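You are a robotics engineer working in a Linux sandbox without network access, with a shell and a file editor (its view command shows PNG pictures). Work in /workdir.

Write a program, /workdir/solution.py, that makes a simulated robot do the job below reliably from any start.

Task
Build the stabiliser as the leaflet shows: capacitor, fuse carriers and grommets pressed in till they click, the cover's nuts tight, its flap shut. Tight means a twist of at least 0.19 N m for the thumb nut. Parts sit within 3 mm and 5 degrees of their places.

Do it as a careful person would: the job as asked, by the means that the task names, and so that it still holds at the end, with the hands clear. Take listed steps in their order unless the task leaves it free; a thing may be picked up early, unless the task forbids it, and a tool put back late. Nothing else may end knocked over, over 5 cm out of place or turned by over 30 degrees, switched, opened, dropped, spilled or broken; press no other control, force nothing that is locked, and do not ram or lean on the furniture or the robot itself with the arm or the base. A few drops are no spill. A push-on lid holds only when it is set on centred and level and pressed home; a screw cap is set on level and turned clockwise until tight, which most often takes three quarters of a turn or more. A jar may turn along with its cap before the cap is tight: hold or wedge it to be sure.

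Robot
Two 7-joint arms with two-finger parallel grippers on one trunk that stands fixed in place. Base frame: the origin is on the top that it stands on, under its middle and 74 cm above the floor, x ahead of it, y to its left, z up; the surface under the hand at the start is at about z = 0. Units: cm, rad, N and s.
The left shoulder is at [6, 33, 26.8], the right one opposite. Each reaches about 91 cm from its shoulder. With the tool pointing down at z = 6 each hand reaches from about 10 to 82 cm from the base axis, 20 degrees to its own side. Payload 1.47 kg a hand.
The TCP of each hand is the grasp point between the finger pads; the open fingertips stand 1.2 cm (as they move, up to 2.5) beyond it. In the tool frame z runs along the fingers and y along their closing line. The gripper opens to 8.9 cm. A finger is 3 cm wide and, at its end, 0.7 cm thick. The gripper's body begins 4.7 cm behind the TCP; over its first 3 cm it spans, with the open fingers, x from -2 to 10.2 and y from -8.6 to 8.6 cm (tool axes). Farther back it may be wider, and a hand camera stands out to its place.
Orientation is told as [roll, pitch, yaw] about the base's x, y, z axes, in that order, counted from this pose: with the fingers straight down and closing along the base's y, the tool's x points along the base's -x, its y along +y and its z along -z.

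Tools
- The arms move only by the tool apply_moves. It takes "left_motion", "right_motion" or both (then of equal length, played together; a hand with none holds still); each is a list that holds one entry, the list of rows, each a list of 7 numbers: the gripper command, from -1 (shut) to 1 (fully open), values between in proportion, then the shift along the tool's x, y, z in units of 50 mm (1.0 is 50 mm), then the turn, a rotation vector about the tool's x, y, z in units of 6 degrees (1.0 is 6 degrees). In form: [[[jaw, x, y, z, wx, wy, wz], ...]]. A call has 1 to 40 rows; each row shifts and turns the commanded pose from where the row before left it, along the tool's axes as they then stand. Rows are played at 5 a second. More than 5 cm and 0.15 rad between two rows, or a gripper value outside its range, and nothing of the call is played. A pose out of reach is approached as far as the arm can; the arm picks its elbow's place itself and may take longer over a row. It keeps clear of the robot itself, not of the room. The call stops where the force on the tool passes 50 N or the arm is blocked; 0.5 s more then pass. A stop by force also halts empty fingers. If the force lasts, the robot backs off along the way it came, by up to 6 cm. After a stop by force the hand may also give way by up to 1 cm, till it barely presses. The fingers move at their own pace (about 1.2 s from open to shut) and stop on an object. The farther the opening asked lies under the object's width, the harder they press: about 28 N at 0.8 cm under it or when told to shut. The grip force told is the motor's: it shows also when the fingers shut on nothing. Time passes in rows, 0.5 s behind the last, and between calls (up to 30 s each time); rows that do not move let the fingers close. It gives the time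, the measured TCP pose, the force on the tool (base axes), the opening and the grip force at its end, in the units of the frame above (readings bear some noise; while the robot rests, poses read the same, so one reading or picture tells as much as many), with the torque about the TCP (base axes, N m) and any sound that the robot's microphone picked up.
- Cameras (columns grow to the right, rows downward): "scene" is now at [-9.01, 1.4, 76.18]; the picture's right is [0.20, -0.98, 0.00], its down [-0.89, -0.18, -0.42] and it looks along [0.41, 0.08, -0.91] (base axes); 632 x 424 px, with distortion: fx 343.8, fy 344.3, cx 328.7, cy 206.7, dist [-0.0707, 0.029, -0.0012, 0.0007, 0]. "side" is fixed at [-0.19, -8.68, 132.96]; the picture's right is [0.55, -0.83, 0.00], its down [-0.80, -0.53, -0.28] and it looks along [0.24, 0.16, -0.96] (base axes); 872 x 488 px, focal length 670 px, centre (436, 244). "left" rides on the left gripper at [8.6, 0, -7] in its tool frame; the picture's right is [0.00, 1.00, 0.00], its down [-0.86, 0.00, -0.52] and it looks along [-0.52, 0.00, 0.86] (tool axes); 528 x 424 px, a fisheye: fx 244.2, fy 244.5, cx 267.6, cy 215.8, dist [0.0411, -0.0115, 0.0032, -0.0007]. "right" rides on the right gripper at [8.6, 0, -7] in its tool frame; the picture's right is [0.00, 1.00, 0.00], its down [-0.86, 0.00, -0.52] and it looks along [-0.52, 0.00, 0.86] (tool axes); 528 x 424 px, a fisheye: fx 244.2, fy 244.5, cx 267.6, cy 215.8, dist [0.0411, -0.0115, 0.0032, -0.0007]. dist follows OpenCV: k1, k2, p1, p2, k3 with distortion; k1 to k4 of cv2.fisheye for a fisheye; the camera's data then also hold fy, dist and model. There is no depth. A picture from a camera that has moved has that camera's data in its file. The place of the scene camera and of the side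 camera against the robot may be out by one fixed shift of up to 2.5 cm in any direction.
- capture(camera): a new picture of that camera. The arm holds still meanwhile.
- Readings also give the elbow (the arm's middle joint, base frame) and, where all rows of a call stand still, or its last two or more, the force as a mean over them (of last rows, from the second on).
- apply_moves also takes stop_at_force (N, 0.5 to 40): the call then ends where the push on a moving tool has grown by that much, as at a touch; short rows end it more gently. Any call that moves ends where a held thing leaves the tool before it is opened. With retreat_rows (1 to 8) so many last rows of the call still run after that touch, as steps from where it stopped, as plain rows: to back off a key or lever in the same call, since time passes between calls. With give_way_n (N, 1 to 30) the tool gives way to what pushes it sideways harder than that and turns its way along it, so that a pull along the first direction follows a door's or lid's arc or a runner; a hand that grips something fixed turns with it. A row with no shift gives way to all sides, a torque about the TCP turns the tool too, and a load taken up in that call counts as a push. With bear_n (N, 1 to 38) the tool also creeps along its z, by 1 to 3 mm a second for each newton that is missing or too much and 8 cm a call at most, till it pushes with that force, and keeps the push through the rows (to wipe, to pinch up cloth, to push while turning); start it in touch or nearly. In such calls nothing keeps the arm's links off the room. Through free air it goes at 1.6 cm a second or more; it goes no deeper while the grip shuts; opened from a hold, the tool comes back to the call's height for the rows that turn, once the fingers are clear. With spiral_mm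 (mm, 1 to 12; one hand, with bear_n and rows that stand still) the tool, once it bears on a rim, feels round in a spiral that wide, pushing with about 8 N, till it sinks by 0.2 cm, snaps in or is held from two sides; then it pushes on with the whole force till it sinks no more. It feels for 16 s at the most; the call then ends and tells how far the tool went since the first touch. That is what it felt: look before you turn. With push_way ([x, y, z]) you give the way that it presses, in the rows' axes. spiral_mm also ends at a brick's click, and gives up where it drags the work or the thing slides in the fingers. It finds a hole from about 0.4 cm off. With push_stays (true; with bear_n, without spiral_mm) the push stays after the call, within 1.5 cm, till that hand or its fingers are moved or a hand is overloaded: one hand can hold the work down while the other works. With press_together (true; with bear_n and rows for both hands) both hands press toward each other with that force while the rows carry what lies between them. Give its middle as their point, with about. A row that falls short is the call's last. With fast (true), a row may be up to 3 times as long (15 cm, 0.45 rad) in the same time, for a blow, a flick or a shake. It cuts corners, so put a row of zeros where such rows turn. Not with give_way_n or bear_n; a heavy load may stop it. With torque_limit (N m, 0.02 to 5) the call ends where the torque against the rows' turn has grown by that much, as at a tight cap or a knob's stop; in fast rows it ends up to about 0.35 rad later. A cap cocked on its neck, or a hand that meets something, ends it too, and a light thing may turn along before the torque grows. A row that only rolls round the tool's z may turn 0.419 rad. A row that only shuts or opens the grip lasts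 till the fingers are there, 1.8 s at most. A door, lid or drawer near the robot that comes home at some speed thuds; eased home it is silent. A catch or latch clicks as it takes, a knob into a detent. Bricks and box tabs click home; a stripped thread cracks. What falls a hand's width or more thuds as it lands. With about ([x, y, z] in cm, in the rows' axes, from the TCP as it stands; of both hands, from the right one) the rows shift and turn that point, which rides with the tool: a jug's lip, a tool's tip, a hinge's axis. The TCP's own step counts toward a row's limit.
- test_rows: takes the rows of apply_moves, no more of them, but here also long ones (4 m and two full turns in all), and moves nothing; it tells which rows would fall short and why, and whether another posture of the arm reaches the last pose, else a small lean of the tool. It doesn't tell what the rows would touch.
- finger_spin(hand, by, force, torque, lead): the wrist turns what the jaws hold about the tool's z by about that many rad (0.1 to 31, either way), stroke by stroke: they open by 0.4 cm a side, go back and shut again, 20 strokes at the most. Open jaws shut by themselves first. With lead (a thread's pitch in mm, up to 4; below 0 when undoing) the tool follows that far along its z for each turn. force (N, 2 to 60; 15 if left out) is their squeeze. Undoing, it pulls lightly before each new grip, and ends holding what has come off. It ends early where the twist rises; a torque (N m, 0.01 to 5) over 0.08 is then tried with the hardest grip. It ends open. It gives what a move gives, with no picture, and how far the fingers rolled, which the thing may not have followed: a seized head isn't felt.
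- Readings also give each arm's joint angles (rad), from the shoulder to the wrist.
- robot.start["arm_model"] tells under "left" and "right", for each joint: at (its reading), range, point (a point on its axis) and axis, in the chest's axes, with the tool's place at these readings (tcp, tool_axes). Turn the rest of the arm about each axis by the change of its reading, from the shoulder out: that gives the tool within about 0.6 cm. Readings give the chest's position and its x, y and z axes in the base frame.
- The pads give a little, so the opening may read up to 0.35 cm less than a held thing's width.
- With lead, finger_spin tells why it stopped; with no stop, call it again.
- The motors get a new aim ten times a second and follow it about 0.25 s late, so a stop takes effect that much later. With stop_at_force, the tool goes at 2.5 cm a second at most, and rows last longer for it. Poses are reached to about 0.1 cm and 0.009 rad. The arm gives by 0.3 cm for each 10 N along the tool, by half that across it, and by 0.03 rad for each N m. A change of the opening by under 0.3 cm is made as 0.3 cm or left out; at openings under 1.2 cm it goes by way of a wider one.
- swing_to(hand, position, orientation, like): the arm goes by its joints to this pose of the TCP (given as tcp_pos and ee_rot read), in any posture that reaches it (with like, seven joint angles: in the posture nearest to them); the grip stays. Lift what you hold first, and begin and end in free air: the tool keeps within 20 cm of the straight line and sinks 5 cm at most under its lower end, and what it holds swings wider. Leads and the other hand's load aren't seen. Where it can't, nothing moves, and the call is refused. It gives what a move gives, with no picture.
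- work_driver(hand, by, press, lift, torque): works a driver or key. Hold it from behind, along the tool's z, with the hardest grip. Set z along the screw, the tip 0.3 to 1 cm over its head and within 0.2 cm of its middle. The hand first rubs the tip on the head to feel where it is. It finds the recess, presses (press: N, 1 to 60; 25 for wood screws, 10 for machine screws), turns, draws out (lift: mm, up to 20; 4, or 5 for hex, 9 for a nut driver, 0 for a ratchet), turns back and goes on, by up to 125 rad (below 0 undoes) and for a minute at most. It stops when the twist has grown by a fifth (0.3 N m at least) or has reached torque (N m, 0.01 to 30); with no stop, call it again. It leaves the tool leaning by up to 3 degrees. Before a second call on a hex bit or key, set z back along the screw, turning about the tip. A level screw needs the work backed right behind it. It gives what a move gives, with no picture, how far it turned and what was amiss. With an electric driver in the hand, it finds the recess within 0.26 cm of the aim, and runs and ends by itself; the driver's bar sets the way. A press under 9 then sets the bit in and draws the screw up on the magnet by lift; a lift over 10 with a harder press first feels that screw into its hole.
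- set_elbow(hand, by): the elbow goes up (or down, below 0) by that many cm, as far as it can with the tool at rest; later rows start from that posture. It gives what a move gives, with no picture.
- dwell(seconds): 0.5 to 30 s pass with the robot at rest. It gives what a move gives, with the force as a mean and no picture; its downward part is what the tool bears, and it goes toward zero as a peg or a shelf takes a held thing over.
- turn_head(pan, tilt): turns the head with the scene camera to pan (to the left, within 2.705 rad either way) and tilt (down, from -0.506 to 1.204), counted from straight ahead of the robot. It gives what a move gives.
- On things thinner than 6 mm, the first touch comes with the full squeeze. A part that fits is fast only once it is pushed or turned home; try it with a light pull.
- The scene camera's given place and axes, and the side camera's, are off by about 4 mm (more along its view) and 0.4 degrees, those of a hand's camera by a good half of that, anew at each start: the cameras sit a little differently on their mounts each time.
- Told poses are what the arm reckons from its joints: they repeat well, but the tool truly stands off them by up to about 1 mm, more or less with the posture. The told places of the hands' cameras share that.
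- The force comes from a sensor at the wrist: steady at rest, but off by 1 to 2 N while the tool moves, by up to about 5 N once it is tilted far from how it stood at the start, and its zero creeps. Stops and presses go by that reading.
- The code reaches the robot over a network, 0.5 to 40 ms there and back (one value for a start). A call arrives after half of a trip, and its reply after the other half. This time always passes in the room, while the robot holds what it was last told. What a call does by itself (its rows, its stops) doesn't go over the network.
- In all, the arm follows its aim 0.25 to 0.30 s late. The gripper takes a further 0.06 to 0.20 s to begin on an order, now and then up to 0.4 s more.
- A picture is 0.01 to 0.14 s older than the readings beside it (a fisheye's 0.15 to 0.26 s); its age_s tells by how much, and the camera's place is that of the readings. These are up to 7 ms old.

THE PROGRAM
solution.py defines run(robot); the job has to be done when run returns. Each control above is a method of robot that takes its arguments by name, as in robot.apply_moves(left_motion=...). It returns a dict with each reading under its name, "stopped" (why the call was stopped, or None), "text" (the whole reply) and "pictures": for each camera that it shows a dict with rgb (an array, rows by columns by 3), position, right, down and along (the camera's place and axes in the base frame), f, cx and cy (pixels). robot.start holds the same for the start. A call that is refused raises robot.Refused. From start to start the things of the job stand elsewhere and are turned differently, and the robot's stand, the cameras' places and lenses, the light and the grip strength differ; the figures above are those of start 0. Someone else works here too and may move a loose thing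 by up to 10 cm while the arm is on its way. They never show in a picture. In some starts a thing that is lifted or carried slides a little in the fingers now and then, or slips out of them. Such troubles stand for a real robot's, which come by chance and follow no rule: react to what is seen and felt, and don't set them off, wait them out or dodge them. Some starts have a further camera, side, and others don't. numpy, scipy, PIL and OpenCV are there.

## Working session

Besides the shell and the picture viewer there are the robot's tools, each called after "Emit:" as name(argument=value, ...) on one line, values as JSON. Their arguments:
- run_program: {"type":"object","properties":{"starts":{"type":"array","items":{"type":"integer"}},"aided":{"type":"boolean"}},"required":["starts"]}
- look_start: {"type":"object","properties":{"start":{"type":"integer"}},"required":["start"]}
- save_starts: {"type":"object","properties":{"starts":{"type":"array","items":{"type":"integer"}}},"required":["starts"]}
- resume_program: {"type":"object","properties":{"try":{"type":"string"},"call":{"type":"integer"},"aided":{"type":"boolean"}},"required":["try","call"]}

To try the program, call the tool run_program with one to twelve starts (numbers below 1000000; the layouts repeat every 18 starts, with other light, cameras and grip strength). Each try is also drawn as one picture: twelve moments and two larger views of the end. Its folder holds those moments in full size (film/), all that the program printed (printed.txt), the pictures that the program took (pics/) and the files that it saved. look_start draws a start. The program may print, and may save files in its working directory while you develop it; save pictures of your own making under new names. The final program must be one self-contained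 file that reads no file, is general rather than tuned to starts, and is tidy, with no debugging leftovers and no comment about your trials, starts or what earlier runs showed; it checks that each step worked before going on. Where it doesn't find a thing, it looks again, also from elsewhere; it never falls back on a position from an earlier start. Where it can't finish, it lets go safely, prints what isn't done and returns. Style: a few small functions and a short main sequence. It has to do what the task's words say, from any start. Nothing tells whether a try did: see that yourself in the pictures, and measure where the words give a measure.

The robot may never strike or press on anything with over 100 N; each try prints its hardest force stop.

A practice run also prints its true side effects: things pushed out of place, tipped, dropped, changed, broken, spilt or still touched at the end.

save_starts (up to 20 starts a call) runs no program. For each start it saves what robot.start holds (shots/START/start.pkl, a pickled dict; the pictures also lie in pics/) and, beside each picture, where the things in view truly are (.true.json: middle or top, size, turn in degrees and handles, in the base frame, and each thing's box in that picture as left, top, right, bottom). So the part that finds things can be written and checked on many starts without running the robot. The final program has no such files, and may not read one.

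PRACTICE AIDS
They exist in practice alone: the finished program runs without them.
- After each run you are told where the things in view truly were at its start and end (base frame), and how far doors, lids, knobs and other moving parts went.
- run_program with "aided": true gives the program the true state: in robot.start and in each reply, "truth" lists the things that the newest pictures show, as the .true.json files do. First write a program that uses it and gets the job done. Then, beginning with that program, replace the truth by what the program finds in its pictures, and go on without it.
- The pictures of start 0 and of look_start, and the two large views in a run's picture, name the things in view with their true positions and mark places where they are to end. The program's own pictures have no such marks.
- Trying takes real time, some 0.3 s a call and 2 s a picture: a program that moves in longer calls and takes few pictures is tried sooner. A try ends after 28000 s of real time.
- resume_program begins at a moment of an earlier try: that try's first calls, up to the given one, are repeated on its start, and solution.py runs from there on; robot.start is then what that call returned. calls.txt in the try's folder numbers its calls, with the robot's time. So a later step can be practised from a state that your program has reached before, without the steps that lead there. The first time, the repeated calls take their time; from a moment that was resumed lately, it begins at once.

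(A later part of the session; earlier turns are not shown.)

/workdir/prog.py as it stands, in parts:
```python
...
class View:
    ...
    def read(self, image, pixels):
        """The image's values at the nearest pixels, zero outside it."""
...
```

```bash
cd /workdir && ls && cat tools/build.py && diff -r /tmp/src_033 src
```

```text
__pycache__
dev
pics
prog.py
runs
shots
solution.py
src
start0
tools
v
import glob
open('/workdir/prog.py','w').write('\n\n'.join(open(f).read() for f in sorted(glob.glob('/workdir/src/*.py'))))
diff -r /tmp/src_033/h_handle.py src/h_handle.py
122a123
>     arm.grip(max(arm.width, width + PLAY))
124c125,126
<     if shows([view], part) < 0.15 and not room.hides(part.centre, origin(view.pose[None]))[0]:
---
>     in_sight = view.read(view.clear, view.project(part.centre[None])) & ~room.hides(part.centre, origin(view.pose[None]))
>     if in_sight[0] and shows([view], part) < 0.15:
```

```bash
cd /workdir && python tools/build.py && cp prog.py solution.py && cp prog.py /tmp/solution_034.py && sed -n 95,165p src/h_handle.py && python -c "import ast;ast.parse(open('solution.py').read())" && wc solution.py && grep -n "def read\|def hides\|self.clear\|def project" -A6 solution.py | head -80
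```

```text
            for k in np.flatnonzero(np.isfinite(cost)):
                if (unit.kind.solid.distance(place(inv(unit.pose) @ tools[k], pads[:, :3])) - pads[:, 3]).min() < -0.1:
                    cost[k] = np.inf
            ways.append((cost.min() + width, arm, (width, inv(part.pose) @ tools[cost.argmin()]), targets))
    return sorted(ways, key=lambda way: way[0])[:10]


def approach(part, ways, turns):
    """Brings a hand over a part in the best of the ways to hold it. Returns the arm, the width, the grip and the way's target."""
    plans = []
    for total, arm, (width, grip), target in ways:
        grips = turns @ grip
        cost, joints = access(arm, part.pose @ grips, width + PLAY)
        plans += [(total + cost[k] - cost.min(), arm, shift(z=RISE) @ part.pose @ grips[k], joints[k], width, grips[k], target)
                  for k in np.argsort(cost)[:3] if np.isfinite(cost[k])]
    _, arm, _, _, *hold = first_of(plans)
    return arm, *hold


def pick(arms, part, views, seat):
    """Picks up a part. Returns the arm, and where to set the part down if it has to be gripped anew."""
    room, kind = arms[0].room, part.kind
    exact = kind is cover or not (room.in_case(part.centre) or room.setbacks == 4)
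    try:
        arm, width, grip, target = approach(part, choose(arms, part, seat) if exact else [], kind.turns)
    except NoWay:
        exact = False
        arm, width, grip, target = approach(part, snatches(arms, part, seat), around(1))
    arm.grip(max(arm.width, width + PLAY))
    view = arm.picture().expect(room.unit)
    in_sight = view.read(view.clear, view.project(part.centre[None])) & ~room.hides(part.centre, origin(view.pose[None]))
    if in_sight[0] and shows([view], part) < 0.15:
        raise Trouble(f"the {kind.name} has moved")
    pose = refine(kind, part.pose, [view] + views, LOOSE if part.raised else FLAT)[0] if exact else part.pose
    arm.line(shift(z=RISE - 2) @ pose @ grip, width + PLAY, pause=4)
    if not arm.line(pose @ grip, pace=0.6, stop_at_force=8) and (exact or arm.pose[2, 3] > (pose @ grip)[2, 3] + 1):
        raise Trouble("the fingers met something")
    arm.grip(0)
    if abs(arm.width + 0.1 - width) > (0.35 if exact else width - 0.7):
        arm.grip(width + PLAY)
        raise Trouble(f"the fingers missed the {kind.name}")
    off = step_of(inv(arm.pose) @ pose @ grip) * [1, 0, 1, 0, 1, 0]
    arm.held, arm.source = Thing(kind, nudge(off) @ inv(grip)), pose
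    for view in room.views:
        view.blank(kind.solid, pose, 0.4)
    arm.line(shift(z=RISE) @ arm.pose, pace=1.2)
    return arm, target


def carry(arm, poses, height, aside=0):
    """Carries the held part to a height over the handiest of these poses, which it returns.

    If there is room it stays so far aside, so that the camera sees past the part."""
    cost, hand, plans = access(arm, poses @ inv(arm.held.pose), arm.width + PLAY)[0], arm.hand(), []
    best = np.argsort(cost)[:6]
    tools = poses[best] @ inv(arm.held.pose)
    back = -tools[:, :2, 0] / norm(tools[:, :2, 0], axis=1, keepdims=True)
    for away in {aside, 0.6 * aside, 0}:
        goals = shift(*(away * back).T, height) @ tools
        joints, more = arm.postures(goals, shift(z=RISE) @ tools, tools)
        more[arm.room.gap(place(goals, hand[:, :3]), hand[:, 3]) < 0.3] = np.inf
        plans += zip(cost[best] + 0.3 * more + aside - away, [arm] * 6, goals, joints, poses[best])
    return first_of(plans)[4]


def check_hold(arm):
    """Takes a picture and makes up for it if the held part has slid in the fingers. Returns that view, with the part blanked out."""
    view, held = arm.picture(), arm.held
    pose = arm.pose @ held.pose
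    seen, share, _ = refine(held.kind, pose, [view], SAG, reaches=(9, 6, 3, 2))
    if share > 0.6:
 1568 10754 84609 solution.py
300:        self.clear = np.ones(self.rgb.shape[:2], bool)
301-        if tool is not None:
302-            column, row = np.meshgrid(*map(np.arange, self.size)) - self.centre[:, None, None]
303:            self.clear = (np.hypot(column, row) <= 265) & (row <= 138)
304-            self.blank(Solid(*gripper(opening).pieces[:8]), tool, [0.15, 0.03, 0.1])
305:        self.table = self.table_colour(smooth[self.clear][::7])
306-        self.colour = np.float32(np.dstack([(smooth - self.table) @ TONES.T, np.clip(2 * smooth.mean(2) - 10.1, 0, 1)]))
307:        self.usual, self.depth = density(self.colour, "table") * (1 - self.colour[..., 3]), np.full(self.clear.shape, 1e4, np.float32)
308:        self.green = (abs(self.colour[..., 1]) < 0.06) & (abs(self.colour[..., 2]) < 0.08) & self.clear & (abs(self.colour[..., 0] + 0.1) < 0.7)
309-
310-    def blank(self, solid, pose, margin=0.2):
311-        """Leaves out the pixels that a shape hides."""
312:        mask = self.clear.astype(np.uint8)
313-        for middle, half in zip(solid.middle, solid.half):
314-            outline = self.project(place(pose, middle + (half + margin) * CUBE))
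315-            cv2.fillConvexPoly(mask, cv2.convexHull(outline.round().astype(np.int32)), 0)
316:        self.clear = mask > 0
317-
318-    def expect(self, thing):
319-        """Takes a known thing, in place of the table, as the background against which others show. Returns the view."""
320-        rays, towards = self.rays(np.indices(self.size).T), thing.centre - origin(self.pose)
321-        near = norm(np.cross(rays, towards), axis=-1) < thing.kind.size
322-        (self.depth[near],), (paint,) = thing.kind.solid.cast(thing.pose[None], origin(self.pose), rays[near])
--
338:    def project(self, points):
339-        """Pixels of points; what lies behind the camera goes far outside the picture."""
340-        local = (points - origin(self.pose)) @ self.pose[:3, :3]
341-        off_axis = np.hypot(local[..., 0], local[..., 1]) + 1e-9
342-        angle = np.arctan2(off_axis, local[..., 2])
343-        k, r = self.bend, angle if self.fisheye else np.tan(np.minimum(angle, 1.5))
344-        s = r * r
--
356:    def read(self, image, pixels):
357-        """The image's values at the nearest pixels, zero outside it."""
358-        inside = ((pixels >= 0) & (pixels < self.size - 1)).all(-1)
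359-        index = np.where(inside[..., None], pixels + 0.5, 0).astype(int)
360-        values = image[index[..., 1], index[..., 0]]
361-        values[~inside] = 0
362-        return values
--
670:    def hides(self, point, eyes):
671-        """Whether something stands between a point and each of the eyes."""
672-        ways = (eyes - point) / norm(eyes - point, axis=1, keepdims=True)
673-        points = point + ways[:, None] * np.arange(1, 18, 0.5)[:, None]
674-        hidden = self.gap(points[:, 10:], np.array([0.5])) < 0
675-        if self.unit and not self.in_case(point):
676-            hidden |= self.unit.kind.solid.distance(place(inv(self.unit.pose), points[:, 4:])).min(1) < 1
```

Emit:
run_program(starts=[3000,3001,3002,3003,3004,3005,3006,3007,3008])

```text
start 3000: the program ran to its end; ended at 1311 s after 511 calls; force stops 0; side effects: none; picture: runs/034_start3000/film.png
truly, at the start (base frame, cm): stabiliser case middle [32.5, 6.6, 4.1], turned -97.0 degrees; painted cover middle [31.1, -32.6, 3.3], turned 102.0 degrees; capacitor middle [42.2, 1.5, 2.3], turned -19.0 degrees; fuse carrier middle [40.5, 24.5, 1.0], turned -108.0 degrees; fuse carrier middle [51.3, 22.3, 1.0], turned -16.0 degrees; cable grommet middle [32.6, -8.4, 1.2], turned -80.0 degrees; cable grommet middle [18.9, 14.4, 1.2], turned 131.0 degrees; thumb nut middle [47.8, 5.0, 0.7], turned 32.0 degrees; thumb nut middle [41.2, -13.1, 0.7], turned 99.0 degrees; leaflet middle [66.8, 6.2, 13.3], turned -86.0 degrees; fuse flap middle [36.0, -36.1, 6.1], turned to 109.9 degrees (shut 0.0, open 110.0); punch holder middle [45.1, 45.0, 2.8], turned -90.0 degrees; stripper plate middle [35.6, 40.0, 0.5], turned -90.0 degrees; die plate middle [26.6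, 40.0, 0.7], turned -90.0 degrees
truly, at the end (base frame, cm): stabiliser case middle [32.4, 6.5, 4.1], turned -98.0 degrees; painted cover middle [32.5, 6.6, 8.0], turned 173.0 degrees; capacitor middle [32.9, -0.4, 3.1], turned 31.0 degrees; fuse carrier middle [32.7, 8.6, 4.1], turned 82.0 degrees; fuse carrier middle [33.3, 12.6, 4.1], turned 82.0 degrees; cable grommet middle [26.8, 1.2, 4.5], turned -97.0 degrees; cable grommet middle [27.4, 5.8, 4.5], turned -98.0 degrees; thumb nut middle [31.2, -3.0, 7.6], turned 13.0 degrees; thumb nut middle [33.7, 16.0, 7.6], turned 179.0 degrees
truly, parts that move: fuse flap turns from 0 (shut) to 110 (open) degrees: 109.9 at the start, -0 to 114.4 on the way, -0 at the end

start 3001: the program ran to its end; ended at 1198 s after 476 calls; force stops 0; side effects: none; picture: runs/034_start3001/film.png
truly, at the start (base frame, cm): stabiliser case middle [19.2, 6.7, 4.1], turned 103.0 degrees; painted cover middle [26.4, -24.0, 3.2], turned 1.0 degrees; capacitor middle [28.4, 29.9, 2.3], turned 170.0 degrees; fuse carrier middle [34.9, -11.2, 1.0], turned -160.0 degrees; fuse carrier middle [38.3, -3.2, 1.0], turned 19.0 degrees; cable grommet middle [23.8, 29.2, 1.2], turned 14.0 degrees; cable grommet middle [30.3, 37.7, 1.2], turned 75.0 degrees; thumb nut middle [36.9, 7.8, 0.7], turned -29.0 degrees; thumb nut middle [43.1, -42.6, 0.7], turned 124.0 degrees; leaflet middle [58.7, 4.4, 13.3], turned -93.0 degrees; punch holder middle [40.1, 50.0, 2.8], turned -90.0 degrees; stripper plate middle [30.6, 45.0, 0.5], turned -90.0 degrees; fuse flap middle [21.6, -27.9, 5.8], turned to 110.7 degrees (shut 0.0, open 110.0); die plate middle [21.6, 45.0, 0.7], turned -90.0 degrees
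truly, at the end (base frame, cm): stabiliser case middle [23.2, 10.7, 4.1], turned 103.0 degrees; painted cover middle [23.2, 10.8, 8.0], turned 13.0 degrees; capacitor middle [20.3, 17.0, 3.1], turned -110.0 degrees; fuse carrier middle [23.8, 8.7, 4.1], turned -77.0 degrees; fuse carrier middle [24.7, 4.8, 4.1], turned 103.0 degrees; cable grommet middle [26.6, 17.7, 4.5], turned -77.0 degrees; cable grommet middle [27.6, 13.2, 4.5], turned -77.0 degrees; thumb nut middle [21.0, 20.0, 7.6], turned 0.0 degrees; thumb nut middle [25.4, 1.4, 7.6], turned 152.0 degrees
truly, parts that move: fuse flap turns from 0 (shut) to 110 (open) degrees: 110.7 at the start, -0 to 114.8 on the way, -0 at the end

start 3002: the program ran to its end; ended at 1260 s after 490 calls; force stops 0; side effects: none; picture: runs/034_start3002/film.png
truly, at the start (base frame, cm): stabiliser case middle [20.4, -11.1, 4.1], turned 4.0 degrees; painted cover middle [33.1, -38.1, 2.9], turned 92.0 degrees; capacitor middle [37.3, 5.8, 2.3], turned -100.0 degrees; fuse carrier middle [45.0, 32.5, 1.0], turned 46.0 degrees; fuse carrier middle [16.7, 10.1, 1.0], turned 13.0 degrees; cable grommet middle [25.7, 9.5, 1.2], turned 164.0 degrees; cable grommet middle [32.4, 5.1, 1.2], turned 140.0 degrees; thumb nut middle [49.2, -26.1, 0.7], turned -33.0 degrees; thumb nut middle [43.6, -10.6, 0.7], turned -23.0 degrees; leaflet middle [60.7, -1.5, 13.3], turned -92.0 degrees; fuse flap middle [37.3, -43.3, 4.4], turned to 115.0 degrees (shut 0.0, open 110.0); stripper plate middle [35.6, 40.0, 0.5], turned -90.0 degrees; punch holder middle [45.1, 45.0, 2.8], turned -90.0 degrees; die plate middle [26.6, 40.0, 0.7], turned -90.0 degrees
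truly, at the end (base frame, cm): stabiliser case middle [28.3, -7.7, 4.1], turned -1.0 degrees; painted cover middle [28.3, -7.6, 8.0], turned -91.0 degrees; capacitor middle [35.1, -6.4, 3.1], turned -105.0 degrees; fuse carrier middle [22.2, -7.6, 4.1], turned 179.0 degrees; fuse carrier middle [26.2, -7.8, 4.1], turned -1.0 degrees; cable grommet middle [34.3, -12.7, 4.5], turned 179.0 degrees; cable grommet middle [29.7, -12.6, 4.5], turned -1.0 degrees; thumb nut middle [37.9, -7.8, 7.6], turned 90.0 degrees; thumb nut middle [18.7, -7.6, 7.6], turned 50.0 degrees
truly, parts that move: fuse flap turns from 0 (shut) to 110 (open) degrees: 115 at the start, -0 to 115 on the way, -0 at the end

start 3003: the program ran to its end; ended at 1372 s after 537 calls; force stops 0; side effects: none; picture: runs/034_start3003/film.png
truly, at the start (base frame, cm): stabiliser case middle [24.1, 0.1, 4.1], turned -89.0 degrees; painted cover middle [37.3, -28.5, 2.5], turned -108.0 degrees; capacitor middle [35.4, 9.2, 2.3], turned 113.0 degrees; fuse carrier middle [38.5, 30.8, 1.0], turned -109.0 degrees; fuse carrier middle [36.4, 18.9, 1.0], turned -136.0 degrees; cable grommet middle [17.9, 16.3, 1.2], turned 76.0 degrees; cable grommet middle [10.5, -3.0, 1.2], turned 143.0 degrees; thumb nut middle [43.3, 1.7, 0.7], turned 75.0 degrees; thumb nut middle [46.6, -15.8, 0.7], turned 74.0 degrees; fuse flap middle [35.1, -22.4, 4.9], turned to 115.0 degrees (shut 0.0, open 110.0); leaflet middle [61.4, -8.0, 13.3], turned -90.0 degrees; stripper plate middle [35.6, 40.0, 0.5], turned -90.0 degrees; punch holder middle [45.1, 45.0, 2.8], turned -90.0 degrees; die plate middle [26.6, 40.0, 0.7], turned -90.0 degrees
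truly, at the end (base frame, cm): stabiliser case middle [24.2, 0.1, 4.1], turned -88.0 degrees; painted cover middle [24.2, 0.0, 8.0], turned -178.0 degrees; capacitor middle [25.8, -6.7, 3.1], turned -164.0 degrees; fuse carrier middle [24.2, 2.2, 4.2], turned -88.0 degrees; fuse carrier middle [24.0, 6.2, 4.2], turned -88.0 degrees; cable grommet middle [19.4, -1.5, 4.5], turned 92.0 degrees; cable grommet middle [19.5, -6.1, 4.5], turned -88.0 degrees; thumb nut middle [24.5, -9.5, 7.6], turned 39.0 degrees; thumb nut middle [23.9, 9.7, 7.6], turned 143.0 degrees
truly, parts that move: fuse flap turns from 0 (shut) to 110 (open) degrees: 115 at the start, -0 to 115 on the way, -0 at the end

start 3004: the program ran to its end; ended at 1162 s after 406 calls; force stops 0; side effects: none; picture: runs/034_start3004/film.png
truly, at the start (base frame, cm): stabiliser case middle [24.8, -12.5, 4.1], turned -14.0 degrees; painted cover middle [26.9, -38.1, 2.6], turned 86.0 degrees; capacitor middle [26.2, 2.1, 2.3], turned 155.0 degrees; fuse carrier middle [29.9, 16.1, 1.0], turned -79.0 degrees; fuse carrier middle [16.3, 14.8, 1.0], turned 18.0 degrees; cable grommet middle [38.4, 19.1, 1.2], turned -87.0 degrees; cable grommet middle [48.2, -20.6, 1.2], turned -63.0 degrees; thumb nut middle [46.0, -43.0, 0.7], turned -61.0 degrees; thumb nut middle [43.9, -22.4, 0.7], turned 14.0 degrees; fuse flap middle [30.5, -43.4, 5.0], turned to 115.0 degrees (shut 0.0, open 110.0); leaflet middle [65.0, -9.4, 13.3], turned -83.0 degrees; stripper plate middle [35.6, 30.0, 0.5], turned -90.0 degrees; punch holder middle [45.1, 35.0, 2.8], turned -90.0 degrees; die plate middle [26.6, 30.0, 0.7], turned -90.0 degrees
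truly, at the end (base frame, cm): stabiliser case middle [28.6, -12.6, 4.1], turned -37.0 degrees; painted cover middle [28.6, -12.6, 8.0], turned -127.0 degrees; capacitor middle [34.9, -15.6, 3.1], turned -157.0 degrees; fuse carrier middle [23.8, -8.8, 4.2], turned -37.0 degrees; fuse carrier middle [27.0, -11.2, 4.1], turned -37.0 degrees; cable grommet middle [30.5, -20.1, 4.5], turned -37.0 degrees; cable grommet middle [26.8, -17.3, 4.5], turned -37.0 degrees; thumb nut middle [21.0, -6.7, 7.6], turned -20.0 degrees; thumb nut middle [36.3, -18.4, 7.6], turned -18.0 degrees
truly, parts that move: fuse flap turns from 0 (shut) to 110 (open) degrees: 115 at the start, -0 to 115 on the way, -0 at the end

start 3005: the program ran to its end; ended at 1555 s after 593 calls; force stops 0; side effects: none; picture: runs/034_start3005/film.png
truly, at the start (base frame, cm): stabiliser case middle [34.8, -12.6, 4.1], turned -92.0 degrees; painted cover middle [31.2, -44.5, 2.8], turned 108.0 degrees; capacitor middle [25.8, 3.3, 2.3], turned 39.0 degrees; fuse carrier middle [25.1, -9.4, 1.0], turned -43.0 degrees; fuse carrier middle [3.9, 23.9, 1.0], turned 90.0 degrees; cable grommet middle [11.9, 0.9, 1.2], turned 128.0 degrees; cable grommet middle [35.4, 5.3, 1.2], turned -49.0 degrees; thumb nut middle [0.8, -18.7, 0.7], turned 101.0 degrees; thumb nut middle [28.8, -39.0, 0.7], turned 162.0 degrees; leaflet middle [56.1, 0.9, 13.3], turned -96.0 degrees; fuse flap middle [36.7, -48.3, 4.4], turned to 115.0 degrees (shut 0.0, open 110.0)
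truly, at the end (base frame, cm): stabiliser case middle [34.9, -12.5, 4.1], turned -91.0 degrees; painted cover middle [35.0, -12.6, 8.0], turned 179.0 degrees; capacitor middle [36.2, -19.3, 3.1], turned 98.0 degrees; fuse carrier middle [35.0, -10.4, 4.2], turned 89.0 degrees; fuse carrier middle [35.1, -6.4, 4.1], turned 89.0 degrees; cable grommet middle [30.0, -13.8, 4.5], turned -91.0 degrees; cable grommet middle [29.9, -18.4, 4.5], turned -91.0 degrees; thumb nut middle [35.2, -2.9, 7.6], turned 48.0 degrees; thumb nut middle [34.7, -22.1, 7.6], turned 157.0 degrees
truly, parts that move: fuse flap turns from 0 (shut) to 110 (open) degrees: 115 at the start, -0 to 115 on the way, -0 at the end

start 3006: the program ran to its end; ended at 1145 s after 426 calls; force stops 0; side effects: none; picture: runs/034_start3006/film.png
truly, at the start (base frame, cm): stabiliser case middle [29.7, 15.8, 4.1], turned -96.0 degrees; painted cover middle [26.4, -23.3, 3.3], turned -98.0 degrees; capacitor middle [30.5, 32.0, 2.3], turned -99.0 degrees; fuse carrier middle [21.2, 38.6, 1.0], turned -146.0 degrees; fuse carrier middle [37.7, 13.3, 1.0], turned -37.0 degrees; cable grommet middle [15.1, 10.0, 1.2], turned 45.0 degrees; cable grommet middle [44.1, -0.6, 1.2], turned -75.0 degrees; thumb nut middle [35.4, -2.3, 0.7], turned 5.0 degrees; thumb nut middle [19.6, 7.4, 0.7], turned -75.0 degrees; punch holder middle [45.1, 55.0, 2.8], turned -90.0 degrees; stripper plate middle [35.6, 50.0, 0.5], turned -90.0 degrees; leaflet middle [64.8, 18.7, 13.3], turned -87.0 degrees; die plate middle [26.6, 50.0, 0.7], turned -90.0 degrees; fuse flap middle [23.0, -17.6, 4.7], turned to 112.6 degrees (shut 0.0, open 110.0); leaflet middle [62.5, 70.0, 13.3],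 turned -90.0 degrees
truly, at the end (base frame, cm): stabiliser case middle [29.6, 15.9, 4.1], turned -119.0 degrees; painted cover middle [29.5, 15.9, 8.0], turned 151.0 degrees; capacitor middle [27.5, 9.3, 3.1], turned 92.0 degrees; fuse carrier middle [30.7, 17.7, 4.1], turned 61.0 degrees; fuse carrier middle [32.6, 21.2, 4.1], turned -119.0 degrees; cable grommet middle [24.7, 17.0, 4.5], turned -119.0 degrees; cable grommet middle [22.4, 13.0, 4.5], turned 61.0 degrees; thumb nut middle [34.3, 24.3, 7.6], turned -125.0 degrees; thumb nut middle [24.9, 7.5, 7.6], turned -113.0 degrees
truly, parts that move: fuse flap turns from 0 (shut) to 110 (open) degrees: 112.6 at the start, -0 to 115 on the way, -0 at the end

start 3007: the program ran to its end; ended at 1150 s after 434 calls; force stops 0; side effects: none; picture: runs/034_start3007/film.png
truly, at the start (base frame, cm): stabiliser case middle [25.0, 11.9, 4.1], turned 56.0 degrees; painted cover middle [47.2, -28.6, 2.1], turned 139.0 degrees; capacitor middle [31.6, 33.3, 2.3], turned -72.0 degrees; fuse carrier middle [43.1, 8.2, 1.0], turned 51.0 degrees; fuse carrier middle [36.7, 4.9, 1.0], turned -4.0 degrees; cable grommet middle [6.2, 19.9, 1.2], turned 73.0 degrees; cable grommet middle [42.3, 40.4, 1.2], turned 170.0 degrees; thumb nut middle [43.0, -3.8, 0.7], turned -87.0 degrees; thumb nut middle [51.7, -2.3, 0.7], turned -95.0 degrees; punch holder middle [45.1, 55.0, 2.8], turned -90.0 degrees; stripper plate middle [35.6, 50.0, 0.5], turned -90.0 degrees; die plate middle [26.6, 50.0, 0.7], turned -90.0 degrees; leaflet middle [62.5, 70.0, 13.3], turned -90.0 degrees; leaflet middle [64.7, 13.9, 13.3], turned -89.0 degrees
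truly, at the end (base frame, cm): stabiliser case middle [25.1, 11.8, 4.1], turned 56.0 degrees; painted cover middle [25.1, 11.8, 8.0], turned -35.0 degrees; capacitor middle [27.7, 18.2, 3.1], turned -19.0 degrees; fuse carrier middle [23.9, 10.1, 4.1], turned 56.0 degrees; fuse carrier middle [21.7, 6.7, 4.1], turned 56.0 degrees; cable grommet middle [29.9, 10.2, 4.5], turned -124.0 degrees; cable grommet middle [32.5, 14.0, 4.5], turned 56.0 degrees; thumb nut middle [19.6, 3.9, 7.6], turned -138.0 degrees; thumb nut middle [30.5, 19.7, 7.6], turned -28.0 degrees
truly, parts that move: fuse flap turns from 0 (shut) to 110 (open) degrees: 114.1 at the start, -0 to 115 on the way, -0 at the end

start 3008: the program ran to its end; ended at 1367 s after 535 calls; force stops 0; side effects: none; picture: runs/034_start3008/film.png
truly, at the start (base frame, cm): stabiliser case middle [23.5, -5.2, 4.1], turned 144.0 degrees; painted cover middle [45.6, -45.4, 2.1], turned -158.0 degrees; capacitor middle [28.6, 10.7, 2.3], turned -139.0 degrees; fuse carrier middle [41.0, 21.1, 2.4], turned -78.0 degrees; fuse carrier middle [22.2, 23.8, 1.0], turned 136.0 degrees; cable grommet middle [39.6, 32.4, 1.2], turned 33.0 degrees; cable grommet middle [41.4, -6.3, 1.2], turned 157.0 degrees; thumb nut middle [40.4, -16.0, 0.7], turned 9.0 degrees; thumb nut middle [50.1, -19.3, 0.7], turned 38.0 degrees; fuse flap middle [48.7, -39.8, 4.4], turned to 114.1 degrees (shut 0.0, open 110.0); leaflet middle [61.2, 13.5, 13.3], turned -94.0 degrees; stripper plate middle [35.6, 40.0, 0.5], turned -90.0 degrees; die plate middle [26.6, 40.0, 0.7], turned -90.0 degrees; punch holder middle [45.1, 45.0, 2.8], turned -90.0 degrees
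truly, at the end (base frame, cm): stabiliser case middle [23.5, -5.1, 4.1], turned 144.0 degrees; painted cover middle [23.5, -5.1, 8.0], turned 54.0 degrees; capacitor middle [17.2, -2.3, 3.1], turned 160.0 degrees; fuse carrier middle [28.5, -8.7, 4.1], turned -36.0 degrees; fuse carrier middle [25.2, -6.3, 4.1], turned 144.0 degrees; cable grommet middle [21.5, 2.3, 4.5], turned -36.0 degrees; cable grommet middle [25.2, -0.4, 4.5], turned 144.0 degrees; thumb nut middle [31.3, -10.7, 7.6], turned 4.0 degrees; thumb nut middle [15.7, 0.5, 7.6], turned 60.0 degrees
truly, parts that move: fuse flap turns from 0 (shut) to 110 (open) degrees: 114.1 at the start, -0 to 115 on the way, -0 at the end
```

```bash
cd /workdir; for d in runs/034_*; do echo "== $d: $(cat $d/printed.txt | head -5)"; done; ls runs/034_start3005
```

```text
== runs/034_start3000: 
== runs/034_start3001: 
== runs/034_start3002: 
== runs/034_start3003: 
== runs/034_start3004: 
== runs/034_start3005: 
== runs/034_start3006: 
== runs/034_start3007: 
== runs/034_start3008: 
calls.txt
film
film.png
pics
printed.txt
solution.py
```

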